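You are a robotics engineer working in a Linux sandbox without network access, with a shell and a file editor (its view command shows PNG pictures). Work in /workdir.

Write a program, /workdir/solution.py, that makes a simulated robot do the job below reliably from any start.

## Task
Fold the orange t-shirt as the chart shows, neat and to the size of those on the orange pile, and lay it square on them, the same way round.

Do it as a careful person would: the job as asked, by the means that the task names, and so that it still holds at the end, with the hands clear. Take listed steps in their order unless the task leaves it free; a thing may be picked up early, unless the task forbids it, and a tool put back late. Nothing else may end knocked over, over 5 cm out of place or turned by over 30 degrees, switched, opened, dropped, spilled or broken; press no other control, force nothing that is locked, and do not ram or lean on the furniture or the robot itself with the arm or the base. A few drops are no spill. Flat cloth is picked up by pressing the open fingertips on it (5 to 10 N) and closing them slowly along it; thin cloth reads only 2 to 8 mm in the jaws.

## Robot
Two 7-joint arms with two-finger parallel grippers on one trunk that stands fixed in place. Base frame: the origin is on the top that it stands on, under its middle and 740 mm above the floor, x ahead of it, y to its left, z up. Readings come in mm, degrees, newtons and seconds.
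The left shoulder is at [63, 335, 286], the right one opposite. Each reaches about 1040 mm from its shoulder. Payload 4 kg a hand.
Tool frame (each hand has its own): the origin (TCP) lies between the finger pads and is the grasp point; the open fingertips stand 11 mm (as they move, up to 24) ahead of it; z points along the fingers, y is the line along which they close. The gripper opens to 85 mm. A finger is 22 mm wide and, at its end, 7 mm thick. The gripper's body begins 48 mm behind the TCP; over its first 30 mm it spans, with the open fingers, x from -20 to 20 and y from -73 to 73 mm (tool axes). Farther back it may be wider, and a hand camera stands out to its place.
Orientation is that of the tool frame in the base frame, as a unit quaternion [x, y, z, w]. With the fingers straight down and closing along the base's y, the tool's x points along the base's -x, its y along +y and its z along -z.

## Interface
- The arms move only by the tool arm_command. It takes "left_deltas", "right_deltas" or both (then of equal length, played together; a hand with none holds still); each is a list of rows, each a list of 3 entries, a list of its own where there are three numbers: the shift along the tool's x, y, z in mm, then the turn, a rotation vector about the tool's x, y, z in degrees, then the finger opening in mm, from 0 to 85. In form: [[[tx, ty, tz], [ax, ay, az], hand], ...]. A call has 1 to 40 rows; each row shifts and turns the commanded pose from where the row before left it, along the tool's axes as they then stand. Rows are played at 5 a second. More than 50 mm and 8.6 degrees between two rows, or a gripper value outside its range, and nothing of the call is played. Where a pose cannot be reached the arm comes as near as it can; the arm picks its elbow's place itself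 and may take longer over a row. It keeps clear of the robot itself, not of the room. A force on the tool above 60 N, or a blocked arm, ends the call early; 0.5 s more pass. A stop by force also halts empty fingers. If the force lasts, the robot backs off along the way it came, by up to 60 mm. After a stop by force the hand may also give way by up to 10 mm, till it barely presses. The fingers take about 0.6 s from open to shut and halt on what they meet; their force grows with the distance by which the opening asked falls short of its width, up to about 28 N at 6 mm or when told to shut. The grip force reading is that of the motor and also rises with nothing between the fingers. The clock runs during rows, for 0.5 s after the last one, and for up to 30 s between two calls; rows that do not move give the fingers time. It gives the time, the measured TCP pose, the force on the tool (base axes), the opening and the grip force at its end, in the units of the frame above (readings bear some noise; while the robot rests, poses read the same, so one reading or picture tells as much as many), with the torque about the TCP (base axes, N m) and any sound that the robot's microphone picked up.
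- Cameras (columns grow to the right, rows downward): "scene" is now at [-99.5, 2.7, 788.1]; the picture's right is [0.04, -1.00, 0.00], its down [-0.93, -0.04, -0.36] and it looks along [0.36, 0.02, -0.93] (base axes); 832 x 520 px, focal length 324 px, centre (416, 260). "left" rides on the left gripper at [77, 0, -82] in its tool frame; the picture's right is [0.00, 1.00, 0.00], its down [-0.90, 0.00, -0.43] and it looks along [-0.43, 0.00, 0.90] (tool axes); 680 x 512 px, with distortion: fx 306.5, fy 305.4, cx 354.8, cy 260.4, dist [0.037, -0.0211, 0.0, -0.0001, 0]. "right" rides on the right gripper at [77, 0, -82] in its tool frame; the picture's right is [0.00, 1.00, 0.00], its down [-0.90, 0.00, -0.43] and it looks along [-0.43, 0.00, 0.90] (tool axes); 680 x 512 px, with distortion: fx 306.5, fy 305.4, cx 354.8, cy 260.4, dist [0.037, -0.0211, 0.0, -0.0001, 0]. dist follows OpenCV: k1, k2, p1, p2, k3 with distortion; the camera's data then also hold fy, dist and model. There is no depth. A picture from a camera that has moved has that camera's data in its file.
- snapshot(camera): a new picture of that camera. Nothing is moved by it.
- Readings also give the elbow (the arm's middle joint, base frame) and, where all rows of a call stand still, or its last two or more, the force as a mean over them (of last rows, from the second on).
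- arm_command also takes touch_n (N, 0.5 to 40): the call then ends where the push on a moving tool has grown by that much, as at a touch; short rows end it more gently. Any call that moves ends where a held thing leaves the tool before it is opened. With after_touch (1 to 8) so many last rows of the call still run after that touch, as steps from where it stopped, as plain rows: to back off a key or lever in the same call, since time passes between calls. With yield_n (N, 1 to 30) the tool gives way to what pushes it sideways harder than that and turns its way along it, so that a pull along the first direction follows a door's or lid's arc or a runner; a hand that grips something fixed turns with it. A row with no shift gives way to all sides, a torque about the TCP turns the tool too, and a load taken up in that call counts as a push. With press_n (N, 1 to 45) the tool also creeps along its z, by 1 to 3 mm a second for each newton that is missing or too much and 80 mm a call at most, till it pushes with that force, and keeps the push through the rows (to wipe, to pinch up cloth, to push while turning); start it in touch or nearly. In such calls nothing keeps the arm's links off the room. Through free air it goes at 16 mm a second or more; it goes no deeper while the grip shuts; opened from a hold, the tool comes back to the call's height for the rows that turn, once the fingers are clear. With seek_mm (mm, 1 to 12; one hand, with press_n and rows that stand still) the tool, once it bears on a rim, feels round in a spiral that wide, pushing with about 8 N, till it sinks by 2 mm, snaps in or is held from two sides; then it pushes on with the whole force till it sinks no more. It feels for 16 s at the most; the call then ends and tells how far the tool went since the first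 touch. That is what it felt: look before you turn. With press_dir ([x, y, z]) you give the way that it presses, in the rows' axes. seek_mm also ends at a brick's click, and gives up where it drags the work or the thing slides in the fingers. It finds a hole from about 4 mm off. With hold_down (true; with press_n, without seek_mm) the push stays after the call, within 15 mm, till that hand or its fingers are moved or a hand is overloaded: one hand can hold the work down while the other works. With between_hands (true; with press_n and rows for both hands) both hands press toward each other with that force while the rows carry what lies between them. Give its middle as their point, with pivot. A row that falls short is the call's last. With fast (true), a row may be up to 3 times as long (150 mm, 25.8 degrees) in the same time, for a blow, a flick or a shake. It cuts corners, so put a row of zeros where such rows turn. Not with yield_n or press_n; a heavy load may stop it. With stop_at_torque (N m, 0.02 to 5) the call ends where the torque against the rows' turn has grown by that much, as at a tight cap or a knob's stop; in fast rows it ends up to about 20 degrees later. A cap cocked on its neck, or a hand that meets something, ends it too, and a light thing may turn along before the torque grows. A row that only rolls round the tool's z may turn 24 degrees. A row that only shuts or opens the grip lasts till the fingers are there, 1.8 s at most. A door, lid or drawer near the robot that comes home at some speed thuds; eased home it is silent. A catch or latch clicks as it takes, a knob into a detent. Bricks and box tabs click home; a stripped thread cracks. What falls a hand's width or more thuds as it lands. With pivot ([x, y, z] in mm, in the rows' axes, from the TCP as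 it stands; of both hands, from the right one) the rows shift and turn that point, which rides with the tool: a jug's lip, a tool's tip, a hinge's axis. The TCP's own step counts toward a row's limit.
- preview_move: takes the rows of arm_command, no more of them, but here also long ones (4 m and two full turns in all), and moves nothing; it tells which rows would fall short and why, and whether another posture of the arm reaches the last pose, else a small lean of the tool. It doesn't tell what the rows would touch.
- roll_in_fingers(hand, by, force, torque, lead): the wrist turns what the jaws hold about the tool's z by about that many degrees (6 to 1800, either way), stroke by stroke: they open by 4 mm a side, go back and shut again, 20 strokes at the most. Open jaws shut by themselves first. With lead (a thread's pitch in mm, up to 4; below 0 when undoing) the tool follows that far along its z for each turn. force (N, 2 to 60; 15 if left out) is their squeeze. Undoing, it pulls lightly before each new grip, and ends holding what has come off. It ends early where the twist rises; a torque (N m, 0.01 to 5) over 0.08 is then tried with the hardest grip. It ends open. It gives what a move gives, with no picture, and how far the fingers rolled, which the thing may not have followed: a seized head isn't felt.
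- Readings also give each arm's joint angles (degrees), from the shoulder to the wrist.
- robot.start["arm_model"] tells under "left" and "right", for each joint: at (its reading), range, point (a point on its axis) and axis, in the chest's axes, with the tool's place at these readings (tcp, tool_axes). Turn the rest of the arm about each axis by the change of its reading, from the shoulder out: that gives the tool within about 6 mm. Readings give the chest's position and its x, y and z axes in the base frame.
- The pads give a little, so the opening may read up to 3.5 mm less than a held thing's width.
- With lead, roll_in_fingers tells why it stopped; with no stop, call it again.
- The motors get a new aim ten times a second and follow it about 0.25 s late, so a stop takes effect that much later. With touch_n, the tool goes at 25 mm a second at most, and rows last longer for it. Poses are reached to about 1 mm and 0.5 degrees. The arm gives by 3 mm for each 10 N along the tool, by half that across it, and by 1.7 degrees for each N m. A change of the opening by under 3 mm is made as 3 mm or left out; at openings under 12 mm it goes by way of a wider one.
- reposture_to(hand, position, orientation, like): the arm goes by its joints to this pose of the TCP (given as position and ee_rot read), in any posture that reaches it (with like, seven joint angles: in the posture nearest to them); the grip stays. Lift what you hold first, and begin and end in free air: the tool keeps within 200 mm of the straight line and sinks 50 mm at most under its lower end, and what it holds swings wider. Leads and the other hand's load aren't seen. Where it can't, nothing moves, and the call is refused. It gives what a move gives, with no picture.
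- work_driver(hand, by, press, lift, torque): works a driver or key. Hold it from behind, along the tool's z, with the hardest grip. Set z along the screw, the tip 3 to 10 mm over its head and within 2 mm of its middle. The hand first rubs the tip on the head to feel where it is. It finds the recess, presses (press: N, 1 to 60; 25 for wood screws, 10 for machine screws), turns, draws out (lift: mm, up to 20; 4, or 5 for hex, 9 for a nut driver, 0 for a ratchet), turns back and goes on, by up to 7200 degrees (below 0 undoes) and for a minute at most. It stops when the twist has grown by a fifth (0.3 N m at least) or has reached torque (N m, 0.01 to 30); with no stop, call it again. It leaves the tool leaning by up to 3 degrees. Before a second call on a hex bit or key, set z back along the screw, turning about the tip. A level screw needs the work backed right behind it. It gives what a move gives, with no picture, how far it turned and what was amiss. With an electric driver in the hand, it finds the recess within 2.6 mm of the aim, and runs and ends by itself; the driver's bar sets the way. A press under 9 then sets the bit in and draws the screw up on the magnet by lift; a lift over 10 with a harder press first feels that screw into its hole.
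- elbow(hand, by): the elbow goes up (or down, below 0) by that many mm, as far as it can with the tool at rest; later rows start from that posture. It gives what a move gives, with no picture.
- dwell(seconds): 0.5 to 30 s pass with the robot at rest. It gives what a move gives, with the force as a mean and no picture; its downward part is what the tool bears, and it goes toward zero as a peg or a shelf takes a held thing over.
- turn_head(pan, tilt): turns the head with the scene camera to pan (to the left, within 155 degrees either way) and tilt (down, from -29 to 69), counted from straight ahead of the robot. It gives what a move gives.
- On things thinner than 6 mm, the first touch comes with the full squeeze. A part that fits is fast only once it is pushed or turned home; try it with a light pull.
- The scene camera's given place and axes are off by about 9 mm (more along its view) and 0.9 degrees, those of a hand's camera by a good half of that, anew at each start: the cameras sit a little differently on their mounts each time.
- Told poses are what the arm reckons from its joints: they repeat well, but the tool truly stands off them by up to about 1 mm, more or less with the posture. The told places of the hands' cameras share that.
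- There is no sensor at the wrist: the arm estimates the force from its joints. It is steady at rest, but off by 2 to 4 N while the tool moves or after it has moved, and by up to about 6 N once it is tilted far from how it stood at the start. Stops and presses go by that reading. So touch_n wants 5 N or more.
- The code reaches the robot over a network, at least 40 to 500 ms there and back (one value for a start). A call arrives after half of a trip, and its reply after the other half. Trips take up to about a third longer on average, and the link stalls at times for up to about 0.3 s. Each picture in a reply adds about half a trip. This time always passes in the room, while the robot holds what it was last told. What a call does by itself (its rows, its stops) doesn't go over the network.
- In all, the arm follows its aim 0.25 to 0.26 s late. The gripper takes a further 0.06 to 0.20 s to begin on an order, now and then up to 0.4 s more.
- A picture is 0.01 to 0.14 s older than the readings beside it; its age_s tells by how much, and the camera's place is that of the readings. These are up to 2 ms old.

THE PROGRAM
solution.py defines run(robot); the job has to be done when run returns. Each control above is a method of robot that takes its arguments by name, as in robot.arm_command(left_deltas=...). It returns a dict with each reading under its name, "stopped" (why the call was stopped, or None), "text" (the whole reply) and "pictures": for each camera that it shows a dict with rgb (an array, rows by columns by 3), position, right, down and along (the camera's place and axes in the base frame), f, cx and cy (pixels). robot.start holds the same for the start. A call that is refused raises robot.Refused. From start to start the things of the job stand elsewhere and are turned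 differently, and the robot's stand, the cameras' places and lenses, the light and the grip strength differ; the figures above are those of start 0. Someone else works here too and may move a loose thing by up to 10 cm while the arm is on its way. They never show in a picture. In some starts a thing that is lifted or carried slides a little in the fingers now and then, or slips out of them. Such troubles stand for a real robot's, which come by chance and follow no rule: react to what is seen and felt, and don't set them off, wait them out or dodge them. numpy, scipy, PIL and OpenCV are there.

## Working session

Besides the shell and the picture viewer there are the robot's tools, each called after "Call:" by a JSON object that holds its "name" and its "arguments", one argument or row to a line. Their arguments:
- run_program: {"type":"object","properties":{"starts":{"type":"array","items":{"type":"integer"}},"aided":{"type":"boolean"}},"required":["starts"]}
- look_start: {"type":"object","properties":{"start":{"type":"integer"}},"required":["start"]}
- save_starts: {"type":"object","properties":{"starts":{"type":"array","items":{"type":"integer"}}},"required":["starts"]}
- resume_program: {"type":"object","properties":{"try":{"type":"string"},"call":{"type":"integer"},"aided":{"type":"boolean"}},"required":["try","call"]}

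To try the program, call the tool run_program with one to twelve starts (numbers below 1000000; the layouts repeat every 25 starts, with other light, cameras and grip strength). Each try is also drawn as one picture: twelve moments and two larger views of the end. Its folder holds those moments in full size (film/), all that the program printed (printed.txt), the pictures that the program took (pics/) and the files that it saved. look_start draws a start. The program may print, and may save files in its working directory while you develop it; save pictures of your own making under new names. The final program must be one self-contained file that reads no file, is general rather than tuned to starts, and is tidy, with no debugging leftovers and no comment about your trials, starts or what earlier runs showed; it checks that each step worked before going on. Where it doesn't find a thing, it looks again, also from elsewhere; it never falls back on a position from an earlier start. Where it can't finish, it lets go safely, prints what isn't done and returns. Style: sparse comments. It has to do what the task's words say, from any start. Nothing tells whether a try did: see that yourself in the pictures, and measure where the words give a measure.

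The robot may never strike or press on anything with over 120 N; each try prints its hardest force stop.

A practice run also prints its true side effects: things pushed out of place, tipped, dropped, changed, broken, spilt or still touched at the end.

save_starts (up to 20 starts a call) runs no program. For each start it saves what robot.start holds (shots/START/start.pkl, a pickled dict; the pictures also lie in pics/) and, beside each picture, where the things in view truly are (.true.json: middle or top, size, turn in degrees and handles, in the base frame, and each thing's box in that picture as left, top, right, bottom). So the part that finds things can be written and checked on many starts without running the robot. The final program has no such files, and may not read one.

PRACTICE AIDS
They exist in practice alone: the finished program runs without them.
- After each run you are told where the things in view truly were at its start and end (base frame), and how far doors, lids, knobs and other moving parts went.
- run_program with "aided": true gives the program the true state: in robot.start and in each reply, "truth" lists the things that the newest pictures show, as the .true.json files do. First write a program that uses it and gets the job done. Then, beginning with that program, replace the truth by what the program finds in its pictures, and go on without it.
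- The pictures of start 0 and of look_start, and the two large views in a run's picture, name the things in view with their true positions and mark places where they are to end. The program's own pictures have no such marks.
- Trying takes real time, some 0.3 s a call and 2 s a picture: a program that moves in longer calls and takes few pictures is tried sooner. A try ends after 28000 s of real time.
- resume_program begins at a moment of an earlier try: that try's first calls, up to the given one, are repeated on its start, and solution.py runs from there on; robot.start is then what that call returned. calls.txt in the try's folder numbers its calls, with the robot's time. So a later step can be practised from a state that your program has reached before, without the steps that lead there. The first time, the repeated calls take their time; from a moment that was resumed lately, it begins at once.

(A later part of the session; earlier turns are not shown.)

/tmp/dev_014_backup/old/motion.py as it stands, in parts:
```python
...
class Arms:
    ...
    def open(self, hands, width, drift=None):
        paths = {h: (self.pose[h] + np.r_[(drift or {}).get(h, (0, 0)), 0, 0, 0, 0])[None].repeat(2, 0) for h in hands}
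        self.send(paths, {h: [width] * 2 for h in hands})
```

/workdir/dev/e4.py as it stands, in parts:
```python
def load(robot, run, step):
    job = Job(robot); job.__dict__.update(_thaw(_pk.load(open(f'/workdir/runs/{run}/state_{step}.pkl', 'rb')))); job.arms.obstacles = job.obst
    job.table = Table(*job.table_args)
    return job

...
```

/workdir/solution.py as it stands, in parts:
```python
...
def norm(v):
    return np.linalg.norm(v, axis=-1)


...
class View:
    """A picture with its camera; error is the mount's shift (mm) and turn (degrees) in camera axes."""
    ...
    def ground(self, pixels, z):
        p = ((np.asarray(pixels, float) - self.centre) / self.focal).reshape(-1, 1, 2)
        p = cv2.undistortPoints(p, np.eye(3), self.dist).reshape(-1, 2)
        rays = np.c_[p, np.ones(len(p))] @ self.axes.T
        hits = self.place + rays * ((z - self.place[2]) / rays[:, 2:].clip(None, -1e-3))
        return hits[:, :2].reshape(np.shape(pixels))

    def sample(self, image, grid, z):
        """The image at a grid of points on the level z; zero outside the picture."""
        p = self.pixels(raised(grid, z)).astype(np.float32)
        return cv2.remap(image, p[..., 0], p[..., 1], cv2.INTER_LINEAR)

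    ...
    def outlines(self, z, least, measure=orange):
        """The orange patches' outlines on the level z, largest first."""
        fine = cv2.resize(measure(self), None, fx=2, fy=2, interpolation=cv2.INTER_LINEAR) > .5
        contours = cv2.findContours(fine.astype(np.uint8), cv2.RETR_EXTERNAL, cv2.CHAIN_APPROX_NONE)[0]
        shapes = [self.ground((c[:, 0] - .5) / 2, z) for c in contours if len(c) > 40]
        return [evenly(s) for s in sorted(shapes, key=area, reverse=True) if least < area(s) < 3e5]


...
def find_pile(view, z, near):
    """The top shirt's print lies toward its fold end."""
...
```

```bash
cd /workdir; wc solution.py; cat dev/arms.py
```

```text
 1489  9504 75557 solution.py


def relax(wish, weight, obstacles, spare, guess, firm=1.):
    """Bends a two-hand path (knots by 12) as little as it takes to be reachable and clear."""
    n = len(wish)
    diff = np.diff(np.eye(n), axis=0)
    smooth = np.kron(diff.T @ diff, np.diag(np.tile([.12, .12, .12, .3, .35, .35], 2) ** 2))
    spring = smooth + np.diag(weight.ravel() ** 2)
    probes = np.r_[np.zeros((1, 12)), .05 * np.eye(12)]

    def cost(x):
        d = (x - wish).ravel()
        return d @ spring @ d + ((firm * strain(x[1:], obstacles, spare)) ** 2).sum()

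    x, best = guess, cost(guess)
    for _ in range(25):
        if best < 1e-3:
            break
        r = firm * strain(x[:, None] + probes, obstacles, spare)
        r[0] = 0
        jac = (r[:, 1:] - r[:, :1]) / .05
        hess = spring.copy()
        for i in range(n):
            hess[12 * i:12 * i + 12, 12 * i:12 * i + 12] += jac[i] @ jac[i].T
        grad = spring @ (x - wish).ravel() + (jac @ r[:, 0, :, None]).ravel()
        step = -np.linalg.solve(hess, grad).reshape(n, 12)
        step *= min(1, 40 / max(abs(step).max(), 1e-9))
        trials = ((cost(x + k * step), x + k * step) for k in (1, .4, .15, .05))
        lower, trial = next((t for t in trials if t[0] < best), (None, None))
        if trial is None:
            break
        x, gain, best = trial, best - lower, lower
        if gain < .003 * best:
            break
    return x, best + 2 * (strain(rows_of(x), obstacles) ** 2).sum()


def choose_leans(path, weight, obstacles, spare, turns):
    """Gives each hand in turn the smoothest run of leans that is reachable and clear."""
    jump = .25 * ((LEANS[:, None] - LEANS) ** 2).sum(-1)
    path = path.copy()
    for i in turns:
        own, other = slice(6 * i, 6 * i + 6), slice(6 - 6 * i, 12 - 6 * i)
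        poses = path[:, None, own].repeat(len(LEANS), 1)
        poses[..., 4:] = LEANS
        balls, over = arm_strain(HANDS[i], poses, obstacles, spare)
        clash = pair_strain(balls, arm_shape(HANDS[1 - i], path[:, None, other])[0], spare)
        pull = (LEANS - path[:, None, own][..., 4:]) * weight[:, None, own][..., 4:]
        cost = (over ** 2).sum(-1) + .3 * (clash ** 2).sum(-1) + (pull ** 2).sum(-1)
        for k in range(1, len(path)):
            cost[k] += (cost[k - 1] + jump).min(1)
        pick = cost[-1].argmin()
        for k in range(len(path) - 1, 0, -1):
            if weight[k, own][4] < 5:
                path[k, own] = poses[k, pick]
            pick = (cost[k - 1] + jump[pick]).argmin()
    return path


def detour(start, goal, obstacles):
    """The best chain of random stops between two poses of both hands."""
    rng = np.random.default_rng(0)
    share, stray = (rng.choice(values, (700, 2)).repeat(6, 1) for values in ((0, 0, .5, 1, 1), (0, 1, 1)))
    stops = start + share * (goal - start) + stray * rng.normal(0, np.tile([110, 110, 90, 40, 15, 15], 2), (700, 12))
    stops[:, 2::6] = stops[:, 2::6].clip(100, 480)
    stops = rng.permutation(np.unique(stops, axis=0))
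    stops = np.vstack([start, goal, stops[np.argsort(strain(stops, obstacles, 5.).max(-1), kind="stable")[:56]]])
    i, j = np.triu_indices(len(stops), 1)
    samples = stops[i, None] + np.linspace(.04, .96, 12)[:, None] * (stops[j] - stops[i])[:, None]
    graph = np.zeros((len(stops),) * 2)
    graph[i, j] = 1 + knots(stops[j] - stops[i]) * (1 + (strain(samples, obstacles) ** 2).sum(-1).mean(-1) / 30)
    onward, chain = dijkstra(graph, False, 1, True)[1], [0]
    while onward[chain[-1]] != 1:
        chain.append(onward[chain[-1]])
    return stops[chain[1:]]


def rows_of(path, mm=46.):
    """A two-hand path in even steps that fit the rows of a command."""
    clock = np.r_[0, np.cumsum(knots(np.diff(path, axis=0), mm, 7.8) + 1e-6)]
    ticks = np.linspace(0, clock[-1], int(np.ceil(clock[-1])) + 1)[1:]
    return np.stack([np.interp(ticks, clock, column) for column in path.T], -1)


def knots(change, mm=60., degrees=25.):
    """How many steps of that size a change of both hands' poses takes."""
    d = change.reshape(change.shape[:-1] + (2, 6))
    return np.maximum((norm(d[..., :3]) + .4 * norm(d[..., 4:])) / mm, norm(d[..., 3:]) / degrees).max(-1)


# ---------------------------------------------------------------- motion

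# How firmly each number of a pose is kept.
FIXED = vec(30, 30, 30, 30, 30, 30)
ON_TRACK = vec(5, 5, 5, .4, .2, .2)
WIPING = vec(.7, .7, 8, .2, .4, .4)
ROUGHLY = vec(.4, .4, 3, .1, .2, .2)
PARKED = vec(.3, .3, .3, .02, .1, .1)
LOOSE = vec(.06, .06, .08, .03, .05, .05)

# A pinch: where it ends, the direction in which the fingers close, and by how much that may be off.
Grip = namedtuple("Grip", "point closing slack")
# A moment of a carry: a point for each grip, and how far the cloth has turned since the pinch.
Key = namedtuple("Key", "points turn")
# Two grips, the fingers' opening for them, the track from there and the direction in which the cloth is laid.
# In a scoop the hand leans by that angle: the inner finger pins the layers, the outer one ploughs along the table.
# A hand that has to lean forward wraps cloth round its finger, so it stops short by `wraps` mm a degree.
# In a pressed move the elbows wander and do not dodge, so the arms should not cross and need more room.
Move = namedtuple("Move", "grips bite track onward scoop wraps pressed", defaults=[np.zeros(2), 0., .6, False])
LAY_LEAN, PUSH, EMPTY = 15., 7.5, .9


def plough(move, grip):
    """How the hand moves while its fingers close."""
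    half = move.bite / 2 * (move.scoop > 0)
    return np.r_[half * way(grip.closing), -max(2, half * np.sin(np.radians(move.scoop)) - 2.5)]


class Arms:
    def __init__(self, robot):
        self.robot, self.obstacles, self.trail, self.outward = robot, [], [], np.zeros(2)
        self.pose, self.opening, self.holding = {}, {}, {}
        self.hook = None  # DEV
        self.read(robot.start)
        for h in HANDS:
            width = robot.start[h + "_gripper_width"]
            self.opening[h] = min(width, 85.) if width > 12 else 0.

    def read(self, reply):
        self.reply = reply
        for h in HANDS:
            rot = Rotation.from_quat(reply[h + "_ee_rot"])
            z = rot.apply([0, 0, 1])
            lean = unit(z[:2]) * np.degrees(np.arccos(np.clip(-z[2], -1, 1)))
            x = (Rotation.from_rotvec(np.radians([-lean[1], lean[0], 0])) * rot).apply([-1, 0, 0])
            tip = reply[h + "_position"] + TCP_TO_TIP * z
            roll = reply[h + "_joint angles"][6] * (-1 if h == "left" else 1)
            near = heading(h, tip - WRIST_TO_TIP * z) + 180 + roll
            self.pose[h] = np.r_[tip, near + wrap(angle(x) - near), lean]

    def deltas(self, hand, path, widths):
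        poses = np.vstack([self.pose[hand], path])
        axes = tool_axes(poses)
        back = np.swapaxes(axes[:-1], 1, 2)
        shifts = (back @ np.diff(poses[:, :3] - TCP_TO_TIP * axes[..., 2], axis=0)[..., None])[..., 0]
        turns = Rotation.from_matrix(back @ axes[1:]).as_rotvec(degrees=True)
        shifts *= np.minimum(1, 49.9 / norm(shifts).clip(1))[:, None]
        turns *= np.minimum(1, 8.55 / norm(turns).clip(1))[:, None]
        return [[s.tolist(), t.tolist(), float(w)] for s, t, w in zip(shifts, turns, widths)]

    def send(self, paths, openings=None, **options):
        """Plays up to 40 poses for each hand in paths; tells whether the hands got there."""
        widths = {h: (openings or {}).get(h, [self.opening[h]] * len(path)) for h, path in paths.items()}
        rows = {h + "_deltas": self.deltas(h, path, widths[h]) for h, path in paths.items()}
        self.read(self.robot.arm_command(**rows, **options))
        self.opening.update({h: widths[h][-1] for h in paths})
        log_move(self, paths)  # DEV
        return not self.reply["stopped"] and all(
            norm(self.pose[h][:3] - path[-1, :3]) < 12 and norm(self.pose[h][3:] - path[-1, 3:]) < 8
            for h, path in paths.items())

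    def both(self):
        return np.r_[self.pose["left"], self.pose["right"]]

    def route(self, ways, spare=0., poses=None, firm=False):
        """ways: for each moving hand, a list of (pose, weight). Returns knots, their legs and the cost."""
        poses = poses or self.pose
        wish, weight, legs = [np.r_[poses["left"], poses["right"]]], [np.r_[FIXED, FIXED]], [0]
        last = weight[0]
        for i in range(max(map(len, ways.values()))):
            aims = [ways[h][i] if h in ways else (poses[h], FIXED) for h in HANDS]
            goal, hold = (np.concatenate(part) for part in zip(*aims))
            start = wish[-1]
            n = int(np.ceil(max(knots(goal - start), .01)))
            for k in range(1, n + 1):
                wish.append(start + (goal - start) * k / n)
                weight.append(hold if k == n else np.minimum(hold, last))
                legs.append(i)
            last = hold
        wish, weight, legs = np.array(wish), np.array(weight), np.array(legs)
        task = wish, weight, self.obstacles, spare
        path, cost = relax(*task, wish)
        for turns in ((0, 1), (1, 0), (0, 1, 0, 1), (1, 0, 1, 0))[:4 if firm else 2]:
            if cost > 200:
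                path, cost = min((path, cost), relax(*task, choose_leans(*task, turns)), key=lambda found: found[1])
        if spare and cost > 200:
            path, cost = min((path, cost), relax(*task, self.route(ways, 0., poses)[0]), key=lambda found: found[1])
        if firm and strain(rows_of(path, 25.), self.obstacles, spare).max() > 2:
            a, b = ((np.arange(2 * len(path) - 1) + k) // 2 for k in (0, 1))
            task = (wish[a] + wish[b]) / 2, np.minimum(weight[a], weight[b]), self.obstacles, spare
            path, legs = relax(*task, (path[a] + path[b]) / 2, 6.)[0], legs[b]
        return path, legs, cost

    def clear(self, rows):
        """How many of the rows can be played before the arms would meet something."""
        worst = strain(np.vstack([self.both(), rows]), self.obstacles).max(-1)
        meets = worst > max(worst[0] + 5, 38)
        return max(meets.argmax() - 4, 0) if meets.any() else len(rows)

    def follow(self, ways, step=46., opening=None, leave=0):
        """Plays all but the last `leave` legs. If the arms fall short, it plans anew: with more room, then skipping a leg."""
        for spare, skip in ((2., 0), (7., 0), (14., 0), (7., 1), (7., 1)):
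            ways = {h: w[min(skip, len(w) - 1 - leave):] for h, w in ways.items()}
            path, legs, _ = self.route(ways, spare, firm=True)
            path = path[legs <= legs[-1] - leave]
            rows = rows_of(path, step)
            log_plan(rows, self.obstacles)  # DEV
            if self.clear(rows) < len(rows):
                continue
            swing = max(np.ptp(heading(h, wrist_of(rows[:, 6 * i:6 * i + 6]))) for i, h in enumerate(HANDS))
            for part in np.array_split(rows, int(max(len(rows) / 40.5, min(swing / 60, len(rows) / 6))) + 1):
                paths = {h: part[:, 6 * i:6 * i + 6] for i, h in enumerate(HANDS) if h in ways}
                arrived = self.send(paths, {h: [w] * len(part) for h, w in (opening or {}).items()})
                self.raise_elbows()
                self.trail += list(part[:knots(part - self.both()).argmin() + 1][::-3][::-1])
                if not arrived:
                    break
            else:
                return True
            knot = knots(path - self.both()).argmin()
            ways = {h: w[legs[min(knot + 1, len(path) - 1)]:] for h, w in ways.items()}
        return False

    def travel(self, goals, opening=None, hold=FIXED):
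        """Empty hands go up, across and down to their goals; by a detour, if they would meet."""
        rise, goal = self.both(), np.concatenate([goals[h] for h in HANDS])
        over, high = goal.copy(), np.minimum(rise, goal)[2::6].clip(100)
        rise[2::6], over[2::6] = np.maximum(high, rise[2::6]), np.maximum(high, goal[2::6])

        def ways(stops):
            chain = [(rise, ROUGHLY), *((stop, LOOSE) for stop in stops), (over, np.minimum(hold, ROUGHLY)), (goal, hold)]
            return {h: [(poses[6 * i:6 * i + 6], weight) for poses, weight in chain] for i, h in enumerate(HANDS)}

        def worst(choice):
            return strain(rows_of(self.route(choice)[0]), self.obstacles).max()

        middle = (rise + over) / 2
        middle[2::6] += (.2 * norm((over - rise).reshape(2, 6)[:, :2])).clip(None, 60)
        choice = ways([middle])
        if worst(choice) > 7:
            choice = min(choice, ways(detour(rise, over, self.obstacles)), key=worst)
            log('   detour', len(choice['left']))  # DEV
        return self.follow(choice, opening=opening)

    def drift(self, hand):
        return norm(self.reply[hand + "_elbow"] - arm_shape(hand, self.pose[hand])[0][ELBOW])

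    def raise_elbows(self):
        """The elbows lag sideways in long swings, and then get in the other arm's way."""
        for h in HANDS:
            if self.drift(h) > 60 and self.pose[h][2] > 45:
                before = self.drift(h), self.reply['time']  # DEV
                self.read(self.robot.elbow(hand=h, by=300))
                log('   elbow', h, I([before[0], self.drift(h)]), '%.1f' % (self.reply['time'] - before[1]), I(self.reply[h + '_joint angles']))  # DEV

    def unwind(self):
        """Brings the shoulder joints back to the middle of their ranges; the hands have to be in free air."""
        for h, sign in zip(HANDS, (-1, 1)):
            joints = self.reply[h + "_joint angles"]
            if abs(joints[2]) > 12 or joints[1] < 0:
                ahead = heading(h, self.pose[h])
                like = [sign * ahead, 20, 0, 100, 0, 60, sign * (self.pose[h][3] - ahead - 180)]
                with suppress(self.robot.Refused):
                    self.read(self.robot.reposture_to(
                        hand=h, position=self.reply[h + "_position"], orientation=self.reply[h + "_ee_rot"],
                        like=[float(q) for q in like]))

    def stances(self, hand, move, i, yaw):
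        """The hand's best poses with their costs, at the start of grip i and at each key."""
        grip = move.grips[i]
        off, lean = lattice(np.linspace(-grip.slack, grip.slack, 3), np.arange(-44, 45, 4)).reshape(-1, 2).T
        # Leaning, the fingertips touch with a corner.
        corner = 11 * np.cos(np.radians(lean)) * np.clip(lean / 10, -1, 1)
        ahead = way(yaw + off)
        poses = np.c_[grip.point[:2] - plough(move, grip)[:2] + ahead * corner[:, None],
                      grip.point[2] + 11 * abs(np.sin(np.radians(lean))), yaw + off,
                      ahead * lean[:, None] + move.scoop * way(grip.closing + off)]
        sets = [(poses, (lean / (2.5 if move.scoop else 4)) ** 2 + (5 * off / grip.slack) ** 2 + ((yaw - self.pose[hand][3]) / 60) ** 2)]
        for key in move.track:
            easy = heading(hand, key.points[i]) + 180
            twisted = np.clip(yaw + key.turn, easy - 145, easy + 145)
            poses = np.c_[np.tile(np.r_[key.points[i], twisted], (len(LEANS), 1)), LEANS]
            sets.append((poses, (norm(LEANS) / 12) ** 2 + ((twisted - yaw - key.turn) / 4) ** 2))
        found = []
        for poses, cost in sets:
            balls, over = arm_strain(hand, poses, self.obstacles)
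            cost = cost + (over ** 2).sum(-1)
            keep = np.argsort(cost)[:36]
            found.append((poses[keep], balls[keep], cost[keep]))
        return found

    def holds(self, move, count):
        """The best ways for the two hands to take two grips, judged at each key by itself: (cost, poses)."""
        options = {}
        for h, (i, grip) in product(HANDS, enumerate(move.grips)):
            ahead = heading(h, grip.point) + 180
            yaws = ahead + wrap(grip.closing + 90 - ahead) + 180 * np.arange(-2, 3)
            options[h, i] = [self.stances(h, move, i, yaw) for yaw in yaws if abs(yaw - ahead) < 200]
        lead = vec(*(b[1] - a[1] for a, b in [[grip.point for grip in move.grips], *(key.points for key in move.track)]))
        crossed = {hands: 3 * move.pressed * max(*(sign * lead), 0) for hands, sign in ((HANDS, 1), (HANDS[::-1], -1))}
        pairs = [(crossed[hands] + sum(s[2][0] for s in a + b), hands, a, b) for hands in crossed
                 for a, b in product(options[hands[0], 0], options[hands[1], 1])]
        found = []
        for least, hands, a, b in sorted(pairs, key=lambda pair: pair[0]):
            if len(found) >= count and least > found[count - 1][0]:
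                break
            costs = [p[2][:, None] + q[2] + (pair_strain(p[1][:, None], q[1], 12.) ** 2).sum(-1) for p, q in zip(a, b)]
            i, j = np.unravel_index(costs[0].argmin(), costs[0].shape)
            found.append((crossed[hands] + sum(c.min() for c in costs), dict(zip(hands, (a[0][0][i], b[0][0][j])))))
            found.sort(key=lambda hold: hold[0])
        return found[:count]

    def choose(self, move):
        """The cost and the hands' poses, in the grips' order, from which they can best follow the track."""
        best = (np.inf, None)
        for cost, poses in self.holds(move, 5):
            if cost < best[0]:
                path, _, effort = self.route(self.along(self.grasp(poses, move), move, poses), 0., poses)
                cost += effort + .05 * move.pressed * max(100 - elbow_room(path), 0) ** 2
                best = min(best, (cost, poses), key=lambda hold: hold[0])
        return best

    @staticmethod
    def grasp(poses, move):
        return {h: (pose[3], pose[:2] + plough(move, grip)[:2] - grip.point[:2])
                for (h, pose), grip in zip(poses.items(), move.grips)}

    @staticmethod
    def along(holding, move, poses):
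        """The ways of holding hands through the track's keys; they end leaning back toward the laid cloth."""
        ways = {}
        for i, (h, (yaw, offset)) in enumerate(holding.items()):
            leans = np.linspace(poses[h][4:], -LAY_LEAN * move.onward, len(move.track) + 1)[1:]
            ways[h] = [(np.r_[Frame(key.points[i], key.turn).at(*offset), key.points[i, 2], yaw + key.turn, lean], ON_TRACK)
                       for key, lean in zip(move.track, leans)]
        return ways

    def hover(self, move):
        """Brings the open fingers over the grips; gives the poses at the cloth."""
        poses = self.choose(move)[1]
        log('take', I(self.choose(move)[0]) if 0 else '', {h: I(p) for h, p in poses.items()})  # DEV
        if not self.travel({h: p + vec(0, 0, 50, 0, 0, 0) for h, p in poses.items()}, dict.fromkeys(poses, move.bite)):
            raise Failed("the hands could not get over the cloth")
        return poses

    def descend(self, poses):
        if not self.follow({h: [(p + vec(0, 0, 1, 0, 0, 0), FIXED)] for h, p in poses.items()}, 25.):
            raise Failed("the hands could not get down to the cloth")

    def push(self, move, poses):
        """Presses the fingertips on the cloth, and keeps the push along the track, as far as that is clear."""
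        self.descend(poses)
        path = self.route(self.along(self.grasp(poses, move), move, poses), 4., firm=True)[0]
        rows = np.r_[np.tile(self.both(), (6, 1)), rows_of(path, 15.)][:40]
        rows[:, 2::6] = rows[0, 2::6]
        log_plan(rows, self.obstacles)  # DEV
        log('   push room', I(elbow_room(rows)), I(rows[0]), I(rows[-1]), 'BEST')  # DEV
        rows = rows[:max(self.clear(rows), 6)]
        self.send({h: rows[:, 6 * i:6 * i + 6] for i, h in enumerate(HANDS)}, press_n=PUSH)

    def take(self, move, poses, step):
        """Presses the open fingertips on the cloth, closes them slowly and lifts it to the first key."""
        self.descend(poses)
        closing = vec(1, 1, 1, .8, .6, .4, .2, 0, 0, 0)
        self.send({h: self.pose[h] + np.outer(1 - closing, np.r_[plough(move, grip), 0, 0, 0])
                   for h, grip in zip(poses, move.grips)}, {h: move.bite * closing for h in poses}, press_n=PUSH)
        self.holding, self.outward = self.grasp(poses, move), -way(move.grips[0].closing)
        self.trail = [self.both() + np.tile([0, 0, 14, 0, 0, 0], 2)]
        if min(self.held()) < EMPTY:
            raise Failed("the fingers missed the cloth")
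        self.carry(move, step, 0, 1)

    def held(self):
        return [self.reply[h + "_gripper_width"] for h in self.holding]

    def carry(self, move, step, start=1, stop=None):
        """Follows that part of the track. On the last part, a hand that loses the cloth just goes along."""
        ways = self.along(self.holding, move._replace(track=move.track[start:]), self.pose)
        if stop is None and move.onward.any():
            for h, end in zip(HANDS, self.route(ways)[0][-1].reshape(2, 6)):
                for pose, _ in ways[h][-2:]:
                    pose[:3] += max(end[4:] @ move.onward - 10, 0) * np.r_[-move.wraps * move.onward, .3]
        leave = len(move.track[stop:]) if stop else 0
        if not self.follow(ways, step, leave=leave) and any(norm(self.pose[h][:3] - ways[h][-1 - leave][0][:3]) > 30 for h in ways):
            raise Failed("a hand fell short")
        if stop and min(self.held()) < EMPTY:
            raise Failed("the cloth slipped from the fingers")

    def lay(self, move, step, start=1):
        self.carry(move, step, start)
        self.hook and self.hook()  # DEV
        self.let_go(move.onward, move.track[-1].points[:, 2] - 6, max(move.bite - 8, 42))

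    def put_back(self):
        """Lays what the hands still hold down where they took it."""
        if self.holding:
            self.follow({h: [(poses[6 * i:6 * i + 6], ON_TRACK) for poses in self.trail[::-1]]
                         for i, h in enumerate(HANDS)}, 26.)
            self.let_go(self.outward, (18., 18.))

    def let_go(self, onward=np.zeros(2), levels=(0., 0.), sweep=42.):
        """Opens the fingers; sweeping on at its level, each hand's hinder finger wipes the pinched end flat."""
        width = 20 + 2 * min(max(self.held(), default=0), 8)
        levels, self.holding = dict(zip(self.holding, levels)), {}
        if levels and not onward.any():
            self.send({h: np.tile(self.pose[h], (2, 1)) for h in levels}, {h: [36.] * 2 for h in levels})
        elif levels:
            self.follow(self.wiping(levels, (width / 2 - 3) * onward, width)[0], 9., dict.fromkeys(levels, width))
            ways, ends = self.wiping(levels, sweep * onward, width)
            # Fingers that have to point forward would shovel the cloth along: they back out and tip its end over.
            forward = [h for h in levels if ends[h][4:] @ onward > 24]
            for h in forward:
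                log('   back out', h)  # DEV
                ways[h] = [(self.pose[h] - np.r_[20 * tool_axes(self.pose[h])[:, 2], 0, 0, 0], WIPING)]
            self.follow(ways, 14.)
            if forward:
                self.follow({h: [(self.pose[h] + np.r_[25 * onward, 55, 0, 0, 0], WIPING)] for h in forward}, 14.)

    def wiping(self, levels, shift, width):
        """The ways and end poses for that shift, with the hinder fingertips level however the hands have to lean."""
        ways = {h: [(self.pose[h] + np.r_[shift, 0, 0, 0, 0], WIPING)] for h in levels}
        for _ in range(2):
            ends = dict(zip(HANDS, self.route(ways, 2.)[0][-1].reshape(2, 6)))
            for h, level in levels.items():
                axes = tool_axes(ends[h])
                dip = (width / 2 + 7) * axes[2, 1] * np.sign(axes[:2, 1] @ shift)
                ways[h][0][0][2] = level + 11 * abs(axes[2, 0]) + max(dip, -dip - 10)
        return ways, ends
```

```bash
cd /workdir; sed -n '/^class View/,/^class [A-Z]/p' solution.py | head -90; for s in 315 305 320 300 323 311 302 307 310 318 321 340; do echo $s $(ls runs/034_start$s/pics | grep png | tail -4); done; cat runs/034_start340/pics/169_right.json; cat dev/job.py | sed -n '/def inspect/,$p'
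```

```text
class View:
    """A picture with its camera; error is the mount's shift (mm) and turn (degrees) in camera axes."""

    def __init__(self, picture, error=np.zeros(6)):
        self.picture, self.rgb = picture, np.ascontiguousarray(picture["rgb"])
        axes = np.array([picture["right"], picture["down"], picture["along"]], float).T
        self.place = np.array(picture["position"], float) + axes @ error[:3]
        self.axes = axes @ Rotation.from_rotvec(error[3:], degrees=True).as_matrix()
        self.focal = vec(picture["f"], picture.get("fy", picture["f"]))
        self.centre = vec(picture["cx"], picture["cy"])
        self.dist = np.array(picture.get("dist", np.zeros(5)), float)

    def pixels(self, points):
        d = (np.asarray(points, float) - self.place) @ self.axes
        p = d[..., :2] / d[..., 2:].clip(1)
        r2 = (p * p).sum(-1, keepdims=True)
        k1, k2, p1, p2, k3 = self.dist
        q = p * (1 + r2 * (k1 + r2 * (k2 + r2 * k3)) + 2 * (p @ vec(p2, p1))[..., None]) + r2 * vec(p2, p1)
        return np.where(r2 < 3, q * self.focal + self.centre, -1e3)

    def ground(self, pixels, z):
        p = ((np.asarray(pixels, float) - self.centre) / self.focal).reshape(-1, 1, 2)
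        p = cv2.undistortPoints(p, np.eye(3), self.dist).reshape(-1, 2)
        rays = np.c_[p, np.ones(len(p))] @ self.axes.T
        hits = self.place + rays * ((z - self.place[2]) / rays[:, 2:].clip(None, -1e-3))
        return hits[:, :2].reshape(np.shape(pixels))

    def sample(self, image, grid, z):
        """The image at a grid of points on the level z; zero outside the picture."""
        p = self.pixels(raised(grid, z)).astype(np.float32)
        return cv2.remap(image, p[..., 0], p[..., 1], cv2.INTER_LINEAR)

    def orange(self):
        """Above 0.5 on orange cloth."""
        r, g, b = np.moveaxis(cv2.GaussianBlur(self.rgb.astype(np.float32), (0, 0), .7), -1, 0)
        return ((r - g) / (r + g + 12) / .44).clip(0, 1) * (b < .62 * r + 8)

    def cloth(self, grid, z):
        """1 on orange cloth, -1 on anything light, 0 where black fingers or the picture's rim hide it."""
        red = self.rgb[..., 0].astype(np.float32)
        light = self.sample(cv2.erode(red, np.ones((7, 7))), grid, z) > .6 * np.percentile(red, 80)
        return np.where(self.sample(self.orange(), grid, z) > .5, 1., -1. * light)

    def coloured(self):
        """Above 0.5 on anything of a strong colour."""
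        rgb = cv2.GaussianBlur(self.rgb.astype(np.float32), (0, 0), 1.)
        return np.ptp(rgb, axis=-1) / (rgb.max(-1) + 30) * 1.15

    def blanked(self, points):
        """Paints over what lies within these points' hull."""
        self.rgb = cv2.fillConvexPoly(self.rgb.copy(), np.int32(hull(self.pixels(points))), (90, 90, 90))
        return self

    def outlines(self, z, least, measure=orange):
        """The orange patches' outlines on the level z, largest first."""
        fine = cv2.resize(measure(self), None, fx=2, fy=2, interpolation=cv2.INTER_LINEAR) > .5
        contours = cv2.findContours(fine.astype(np.uint8), cv2.RETR_EXTERNAL, cv2.CHAIN_APPROX_NONE)[0]
        shapes = [self.ground((c[:, 0] - .5) / 2, z) for c in contours if len(c) > 40]
        return [evenly(s) for s in sorted(shapes, key=area, reverse=True) if least < area(s) < 3e5]


def area(outline):
    return cv2.contourArea(outline.astype(np.float32))


def hull(outline):
    return cv2.convexHull(outline.astype(np.float32))[:, 0].astype(float)


def depth_in(outline, points):
    """How far inside the outline each point lies; below zero outside."""
    contour = outline.astype(np.float32)
    depths = [cv2.pointPolygonTest(contour, (float(x), float(y)), True) for x, y in points.reshape(-1, 2)]
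    return np.reshape(depths, points.shape[:-1])


def along(polygon, step):
    loop = np.vstack([polygon, polygon[:1]])
    run = np.r_[0, np.cumsum(norm(np.diff(loop, axis=0)))]
    return np.stack([np.interp(np.arange(0, run[-1], step), run, column) for column in loop.T], -1)


def evenly(outline):
    """Smoothed, anticlockwise, with a point every 2 mm."""
    loop = along(ndimage.gaussian_filter1d(outline, 1.5, axis=0, mode="wrap"), 2.)
    return loop if cv2.contourArea(loop.astype(np.float32), True) > 0 else loop[::-1]


def fit_line(points):
    """A point on the line and its direction, heedless of strays."""
315 187_scene.png 191_left.png 192_right.png 206_right.png
305 221_right.png 241_left.png 245_left.png 248_left.png
320 193_scene.png 197_left.png 198_right.png 215_right.png
300 200_scene.png 204_left.png 205_right.png 222_right.png
323 219_scene.png 223_left.png 224_right.png 235_right.png
311 200_scene.png 204_left.png 205_right.png 224_right.png
302 185_scene.png 189_left.png 190_right.png 203_right.png
307 184_scene.png 188_left.png 189_right.png 203_right.png
310 187_scene.png 191_left.png 192_right.png 206_right.png
318 183_scene.png 187_left.png 188_right.png 201_right.png
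321 183_scene.png 187_left.png 188_right.png 201_right.png
340 181_scene.png 186_left.png 187_right.png 202_right.png
{"position": [292.0, -531.3, 424.1], "right": [0.4357, -0.9001, 0.0027], "down": [-0.8116, -0.3916, 0.4335], "along": [-0.3892, -0.1911, -0.9012], "f": 306.5, "cx": 354.8, "cy": 260.4, "fy": 305.4, "dist": [0.037, -0.0211, 0.0, -0.0001, 0], "model": "radial", "age_s": 0.038}    def inspect(self):
        self.park()
        pile = self.pile
        view = self.overhead(self.hand, pile.frame.origin, (0., 60., -60.)[self.tries])
        top = find_pile(view, self.top + 18, pile.frame.origin)
        log_truth('end', self.last); log_view('end', view, self.pile.frame, self.top + 18, self.pile_corners(0.))  # DEV
        log('end', top and (I(self.pile.frame.local(top.frame.origin)), round(wrap(top.frame.degrees - self.pile.frame.degrees), 1), I([top.length, top.width]), I(self.pile.frame.local(top.mark) - self.pile.frame.local(self.pile.mark))))  # DEV
        self.park()
        if not top or abs(pile.frame.local(box_corners(top)) - pile.frame.local(box_corners(pile))).max() > 25:
            raise Failed("the shirt does not lie square on the pile")

    def attempt(self, step, *args):
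        """A step that fails is undone, as far as the hands still hold it, and begun again with a new look."""
        if checkpoint(self, step.__name__ + str(args[-1:])): return  # DEV
        for self.tries in range(3):
            try:
                return step(*args)
            except Failed:
                log('RETRY', step.__name__, __import__('sys').exc_info()[1])  # DEV
                self.arms.put_back()
                if self.tries == 2:
                    raise

    def work(self):
        self.attempt(self.survey)
        self.attempt(self.spread)
        self.attempt(self.fold_side, self.side)
        if apart(self.first, self.second):
            self.attempt(self.slide, self.second, [self.side])
        self.attempt(self.fold_side, -self.side)
        self.attempt(self.fold_hem)
        self.attempt(self.bring_round)
        self.attempt(self.stack)
        self.attempt(self.inspect)


def run(robot):
    VAR.update(PER.get(round(robot.start['pictures']['scene']['f'], 2), {})); log('VAR', VAR)  # DEV
    job = Job(robot)
    if VAR.get('exec'): return exec(open(VAR['exec']).read(), globals(), locals())  # DEV
    try:
        job.work()
    except (Failed, robot.Refused) as trouble:
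        print("Not done:", trouble)
        log('FAILED', trouble)  # DEV
        job.arms.let_go()
        with suppress(Failed, robot.Refused):
            job.park()
```

```bash
cd /workdir; cat > dev/endm.py <<'E'
import sys,glob,json,numpy as np,cv2
sys.path.insert(0,'/workdir')
import solution as S
run=sys.argv[1]; starts=sys.argv[2:]
tiles=[]
for s in starts:
    f=sorted(glob.glob(f'runs/{run}_start{s}/pics/*.png'))[-1]
    p=json.load(open(f[:-4]+'.json')); p['rgb']=cv2.imread(f)[...,::-1]
    v=S.View(p)
    c=v.ground(np.array([[p['cx'],p['cy']]]),50.)[0]
    outs=v.outlines(50.,15000)
    o=min(outs,key=lambda o:np.linalg.norm(o.mean(0)-c))
    (cx,cy),(w,h),a=cv2.minAreaRect(o.astype(np.float32))
    if w>h: a+=90; w,h=h,w
    u=np.array([np.cos(np.radians(a)),np.sin(np.radians(a))]); vv=np.array([u[1],-u[0]])
    X,Y=np.meshgrid(np.arange(-160,160,.667),np.arange(-180,180,.667))
    g=np.array([cx,cy])+X[...,None]*u+Y[...,None]*vv
    im=v.sample(v.rgb,g,50.)[...,::-1].copy()
    cv2.putText(im,f'{s} {w:.0f}x{h:.0f}',(5,22),0,.7,(255,0,0),2)
    tiles.append(im)
while len(tiles)%3: tiles.append(tiles[0]*0)
cv2.imwrite('/tmp/endm.png',np.vstack([np.hstack(tiles[i:i+3]) for i in range(0,len(tiles),3)]))
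E
python3 dev/endm.py 034 315 305 320 300 323 311; cp /tmp/endm.png /tmp/endA.png; python3 dev/endm.py 034 302 307 310 318 321 340; cp /tmp/endm.png /tmp/endB.png
```

```text
(no output)
```

View /tmp/endA.png

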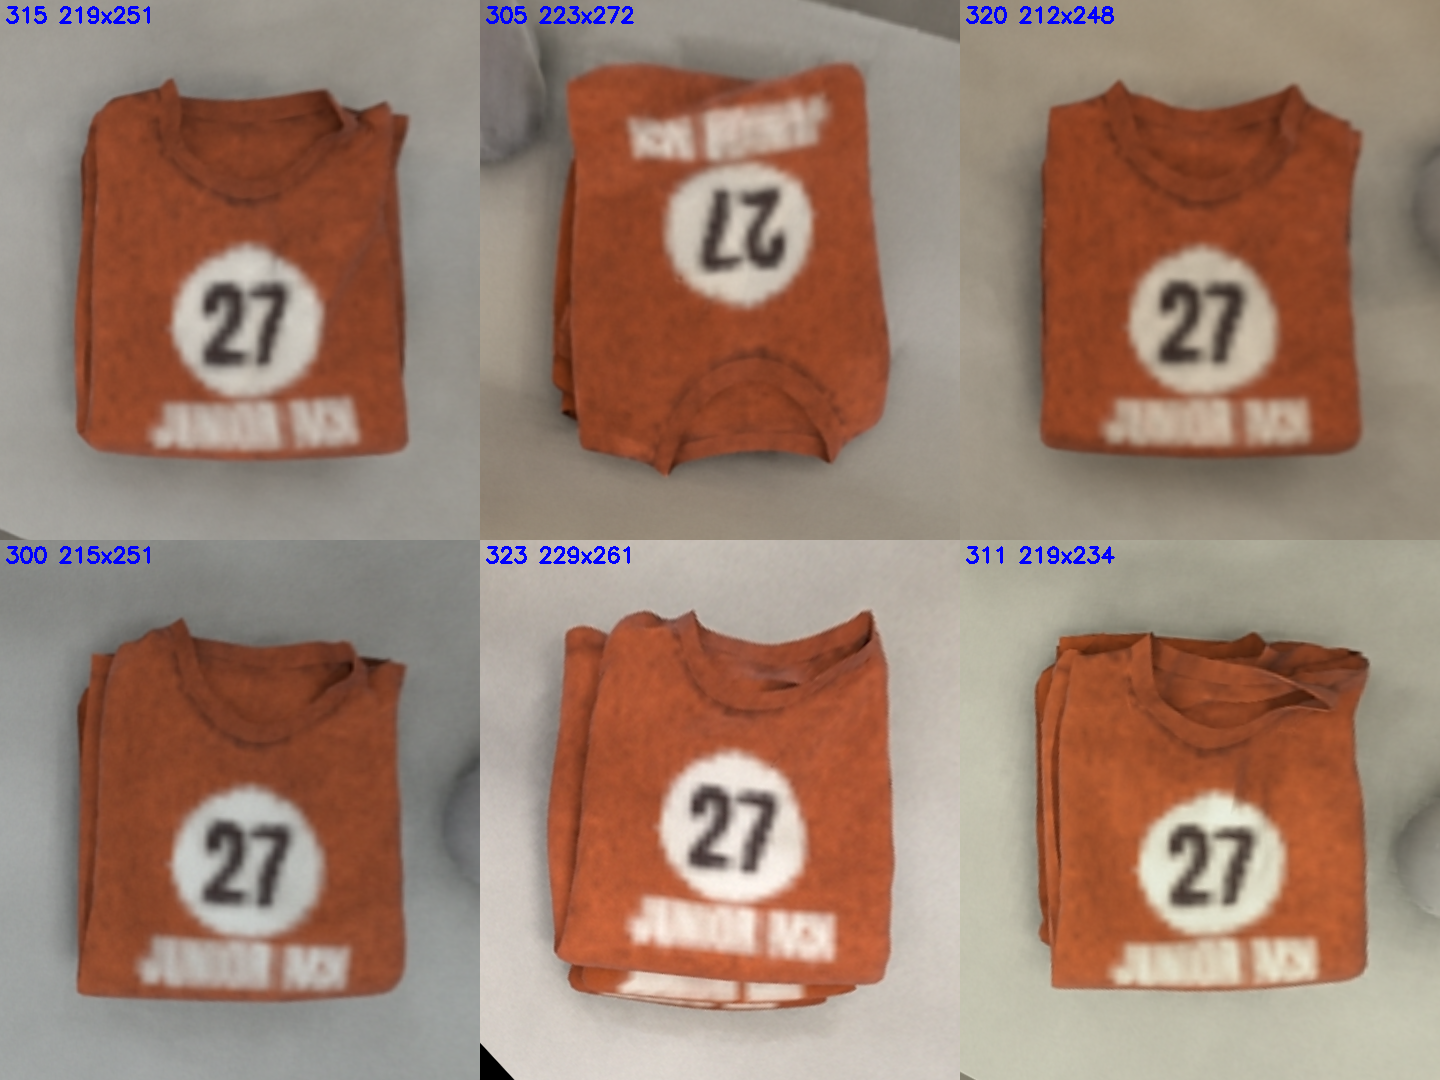

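View /tmp/endB.png

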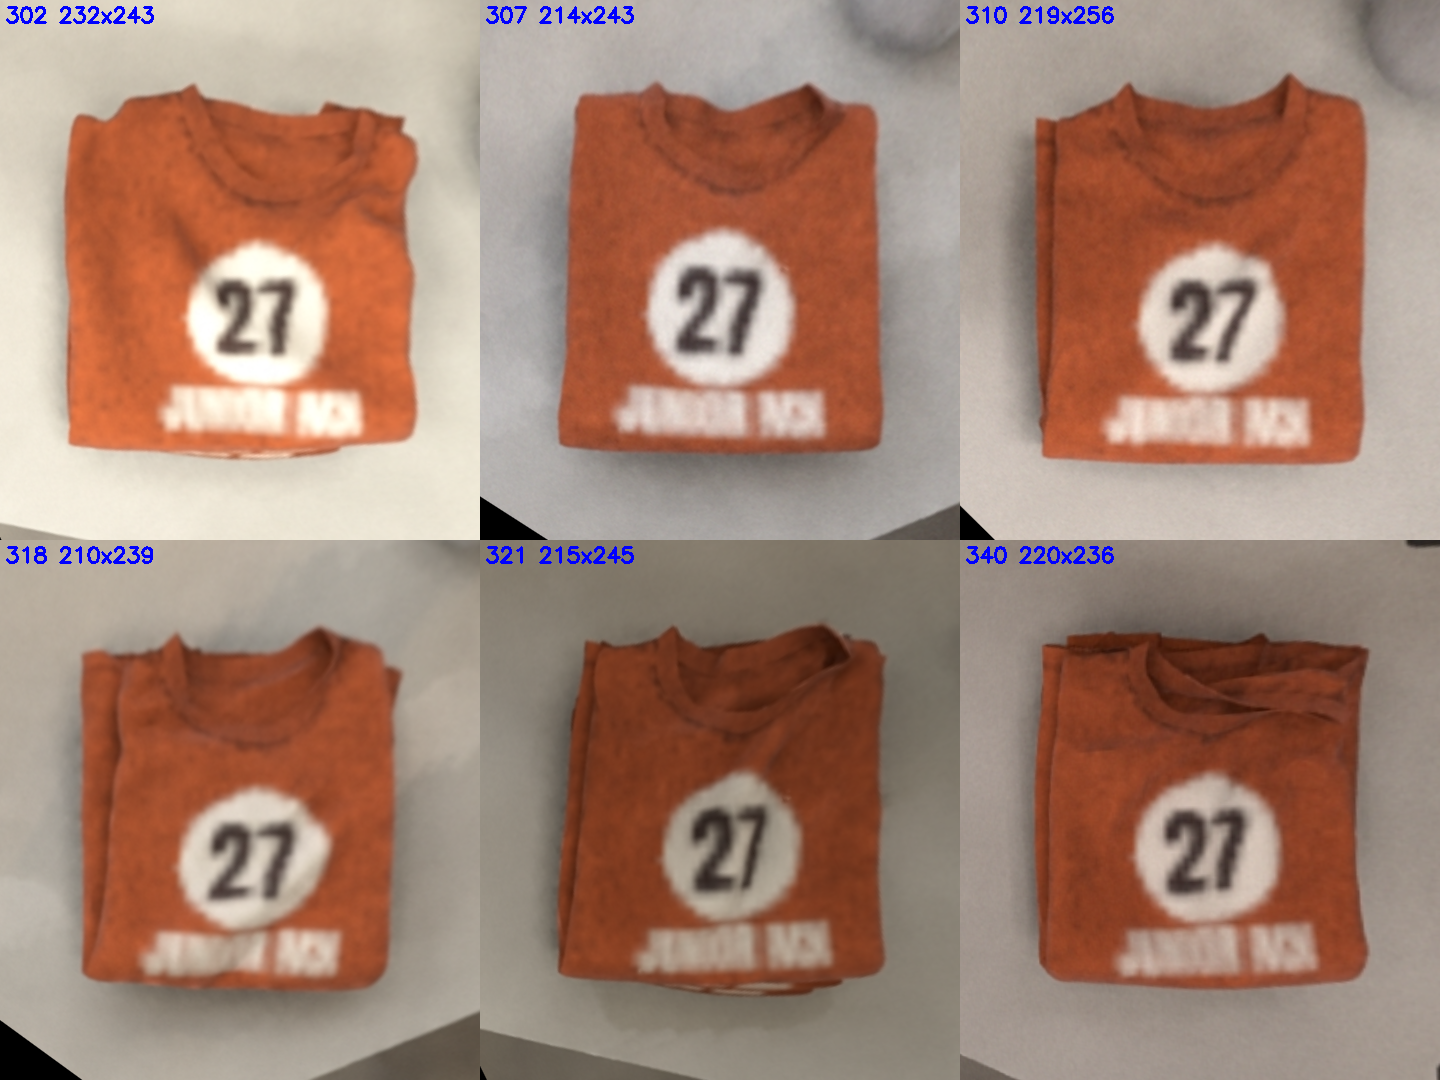

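```bash
cd /workdir; tail -24 runs/034_start340/calls.txt | cut -c1-260; tail -32 runs/034_start311/calls.txt | cut -c1-200; sed -n '/def stack/,/def inspect/p' dev/job.py; grep -n "def lay_on\|def stacking\|wraps" dev/*.py | head -20
```

```text
155 418.8 s arm_command
156 420.2 s elbow
157 420.3 s snapshot
158 422.3 s arm_command
159 425.4 s arm_command
160 428.7 s arm_command
161 430.0 s elbow
162 430.1 s snapshot
163 430.3 s snapshot
164 435.1 s arm_command
165 438.1 s arm_command
166 439.8 s dwell
167 444.5 s arm_command
168 445.6 s elbow
169 446.6 s arm_command
170 447.9 s elbow
171 449.3 s arm_command
172 450.9 s arm_command
173 455.1 s arm_command
174 458.4 s arm_command
175 461.4 s reposture_to
176 463.2 s arm_command
177 463.3 s snapshot
178 465.9 s arm_command
165 443.3 s arm_command
166 445.2 s arm_command
167 445.5 s snapshot
168 448.5 s arm_command
169 450.4 s arm_command
170 453.7 s arm_command
171 456.0 s arm_command
172 457.6 s elbow
173 457.8 s snapshot
174 459.1 s arm_command
175 462.4 s arm_command
176 466.1 s arm_command
177 466.4 s snapshot
178 466.8 s snapshot
179 472.1 s arm_command
180 475.1 s arm_command
181 476.8 s dwell
182 481.6 s arm_command
183 482.9 s elbow
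184 484.1 s arm_command
185 485.7 s elbow
186 487.4 s arm_command
187 489.9 s arm_command
188 493.1 s arm_command
189 494.4 s elbow
190 497.9 s arm_command
191 501.4 s arm_command
192 504.3 s reposture_to
193 506.4 s reposture_to
194 509.3 s arm_command
195 509.6 s snapshot
196 512.8 s arm_command
    def stack(self):
        self.park()
        views = self.view_pile(self.pile.frame.origin)
        if not views:
            raise Failed("the pile is gone")
        self.measure_pile(views)
        log('pile', I(self.pile.frame.origin), round(self.pile.frame.degrees, 1), I([self.pile.length, self.pile.width]))  # DEV
        box, points = self.bring_round()
        frame, v = facing(box.frame, self.end), vec(-84, 84)
        ends = vec(*[border(self.end * points, 0, 1, at - 12, at + 12)(at) for at in v])
        # The hem may hide the shoulders, which slope away from the collar.
        shortest = np.minimum(ends, box.length / 2 - .45 * (abs(v) - COLLAR_TIP) * (self.end > 0))
        pins = np.c_[shortest - (51 if self.end > 0 else 42) - 4 * self.tries, v]
        goal = facing(Frame(self.pile.frame.at(4.), self.pile.frame.degrees), self.end)
        move = transfer(frame, pins, min((ends - pins[:, 0]).max() + 8, 76), goal, self.top)
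        move = move if self.end > 0 else move._replace(wraps=.3)
        log('pack', I(box.frame.origin), I(box.frame.degrees), I([box.length, box.width]), I(ends), I(pins), I(move.bite))  # DEV
        self.n = getattr(self, 'n', 0) + 1  # DEV
        log_view(f'pack{self.n}', self.seen, box.frame, 12., frame.world(np.r_[pins, np.c_[ends, v]]))  # DEV
        self.park()
        self.arms.take(move, self.hover(move), 26.)
        views, patch = [self.look(h) for h in HANDS], lattice(np.arange(-10, 32, 2), np.arange(-30, 31, 2))
        left = [lying(views, frame.world(pin + patch), 3.).mean() for pin in pins]
        held = self.arms.held()
        log('left behind', np.round(left, 2), held); log_truth('up', self.last)  # DEV
        [(log_view(f'up{self.n}{h[0]}', w, box.frame, 3., frame.world(pins)), cv2.imwrite(f'o_raw{self.n}{h[0]}.png', w.rgb[..., ::-1])) for h, w in zip(HANDS, views)]  # DEV
        if max(left) > (.3, .3, .6)[self.tries] or min(held) < (3.5, 3.5, 2.5)[self.tries]:
            raise Failed("a layer of the shirt stayed on the table")
        self.arms.carry(move, 26., stop=-4)
        self.robot.dwell(seconds=1)
        peek(self, 'hang')  # DEV
        self.arms.hook = lambda: peek(self, 'laid')  # DEV
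        self.arms.lay(move, 22., start=-4)

    def inspect(self):
dev/arms.py:107:# A hand that has to lean forward wraps cloth round its finger, so it stops short by `wraps` mm a degree.
dev/arms.py:109:Move = namedtuple("Move", "grips bite track onward scoop wraps pressed", defaults=[np.zeros(2), 0., .6, False])
dev/arms.py:382:                    pose[:3] += max(end[4:] @ move.onward - 10, 0) * np.r_[-move.wraps * move.onward, .3]
dev/job.py:320:        move = move if self.end > 0 else move._replace(wraps=.3)
```

```bash
cd /workdir; cp solution.py dev/old/final034.py; sed -n '/^def transfer/,/^def [a-z]/p' solution.py; sed -n '/def overhead/,/def [a-z_]*(/p;/def look(/,/def [a-z_]*(/p;/def park(/,/def [a-z_]*(/p' solution.py; sed -n '/^class Job/,/def [a-z][a-z_]*(/p' solution.py; cat >> dev/endm.py <<'E'
E
python3 - <<'E'
import sys,glob,json,numpy as np,cv2
sys.path.insert(0,'/workdir')
import solution as S
for s in (340,311,323,305):
    f=sorted(glob.glob(f'runs/034_start{s}/pics/*.png'))[-1]
    p=json.load(open(f[:-4]+'.json')); p['rgb']=cv2.imread(f)[...,::-1]
    v=S.View(p); c=v.ground(np.array([[p['cx'],p['cy']]]),50.)[0]
    t=S.find_pile(v,50.,c)
    print(s,t.frame.origin,t.frame.degrees,t.length,t.width)
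E
```

```text
def transfer(frame, pins, bite, pile, top):
    """Lifts the folded shirt by two points of the end ahead and lays it on the pile with the other face up."""
    u, v = pins.T
    track = [Key(raised(frame.at(u - back, v), z), 0.) for back, z in ((42, 100), (105, 190))]
    v, descent = 1.04 * v, ((218, 190), (123, 125), (38, 60), (-4, 24))
    track += swing(Frame(frame.at(u.mean() - 150), frame.degrees),
                   Frame(pile.at(u.mean() - descent[0][0] - 5), pile.degrees + 180), v, top + 245)
    track += [Key(raised(pile.at(u - back, -v), top + z), track[-1].turn) for back, z in descent]
    return scooping(frame, pins, 180, bite, 16., track, pile.u)


# ---------------------------------------------------------------- where to fold

# From this cost on, the arms can hardly follow a move.
AWKWARD = 2500.


def apart(a, b, by=1.):
    def look(self, camera):
        reply = self.robot.snapshot(camera=camera)
        return View(reply["pictures"][camera], self.errors[camera])

    @staticmethod
    def parked():
    def park(self):
        goals = self.parked()
        if all(norm(self.arms.pose[h][:3] - goals[h][:3]) < 15 for h in HANDS):
            return
        if not self.arms.travel(goals, hold=PARKED):
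            raise Failed("the arms could not get out of the way")
        self.arms.unwind()

    def overhead(self, hand, point, turn):
    def overhead(self, hand, point, turn):
        """A picture by that hand, turned that far from its easiest pose."""
        yaw = heading(hand, point) + 180 + turn
        self.arms.travel({**self.parked(), hand: np.r_[point - 45 * way(yaw), 320, yaw, 0, 0]}, {hand: 85.}, ROUGHLY)
        return self.look(hand)

    def find_shirt(self):
class Job:
    def __init__(self, robot):
        self.robot, self.arms = robot, Arms(robot)
        self.errors, self.tries, self.place = {camera: np.zeros(6) for camera in ("scene", *HANDS)}, 0, None

    def look(self, camera):
340 [ 202.62004437 -580.23037746] -156.42471997147078 233.66326798833774 219.1266827606371
311 [ 124.48056819 -532.90171157] -151.41613206933835 231.69343851684664 217.31997568853888
323 [ 476.53935231 -313.22194478] -131.97699718867676 258.3344028512651 225.60118897169815
305 [147.84678416 534.91570925] 17.260561870306592 268.5653850346956 215.5817506202509
```

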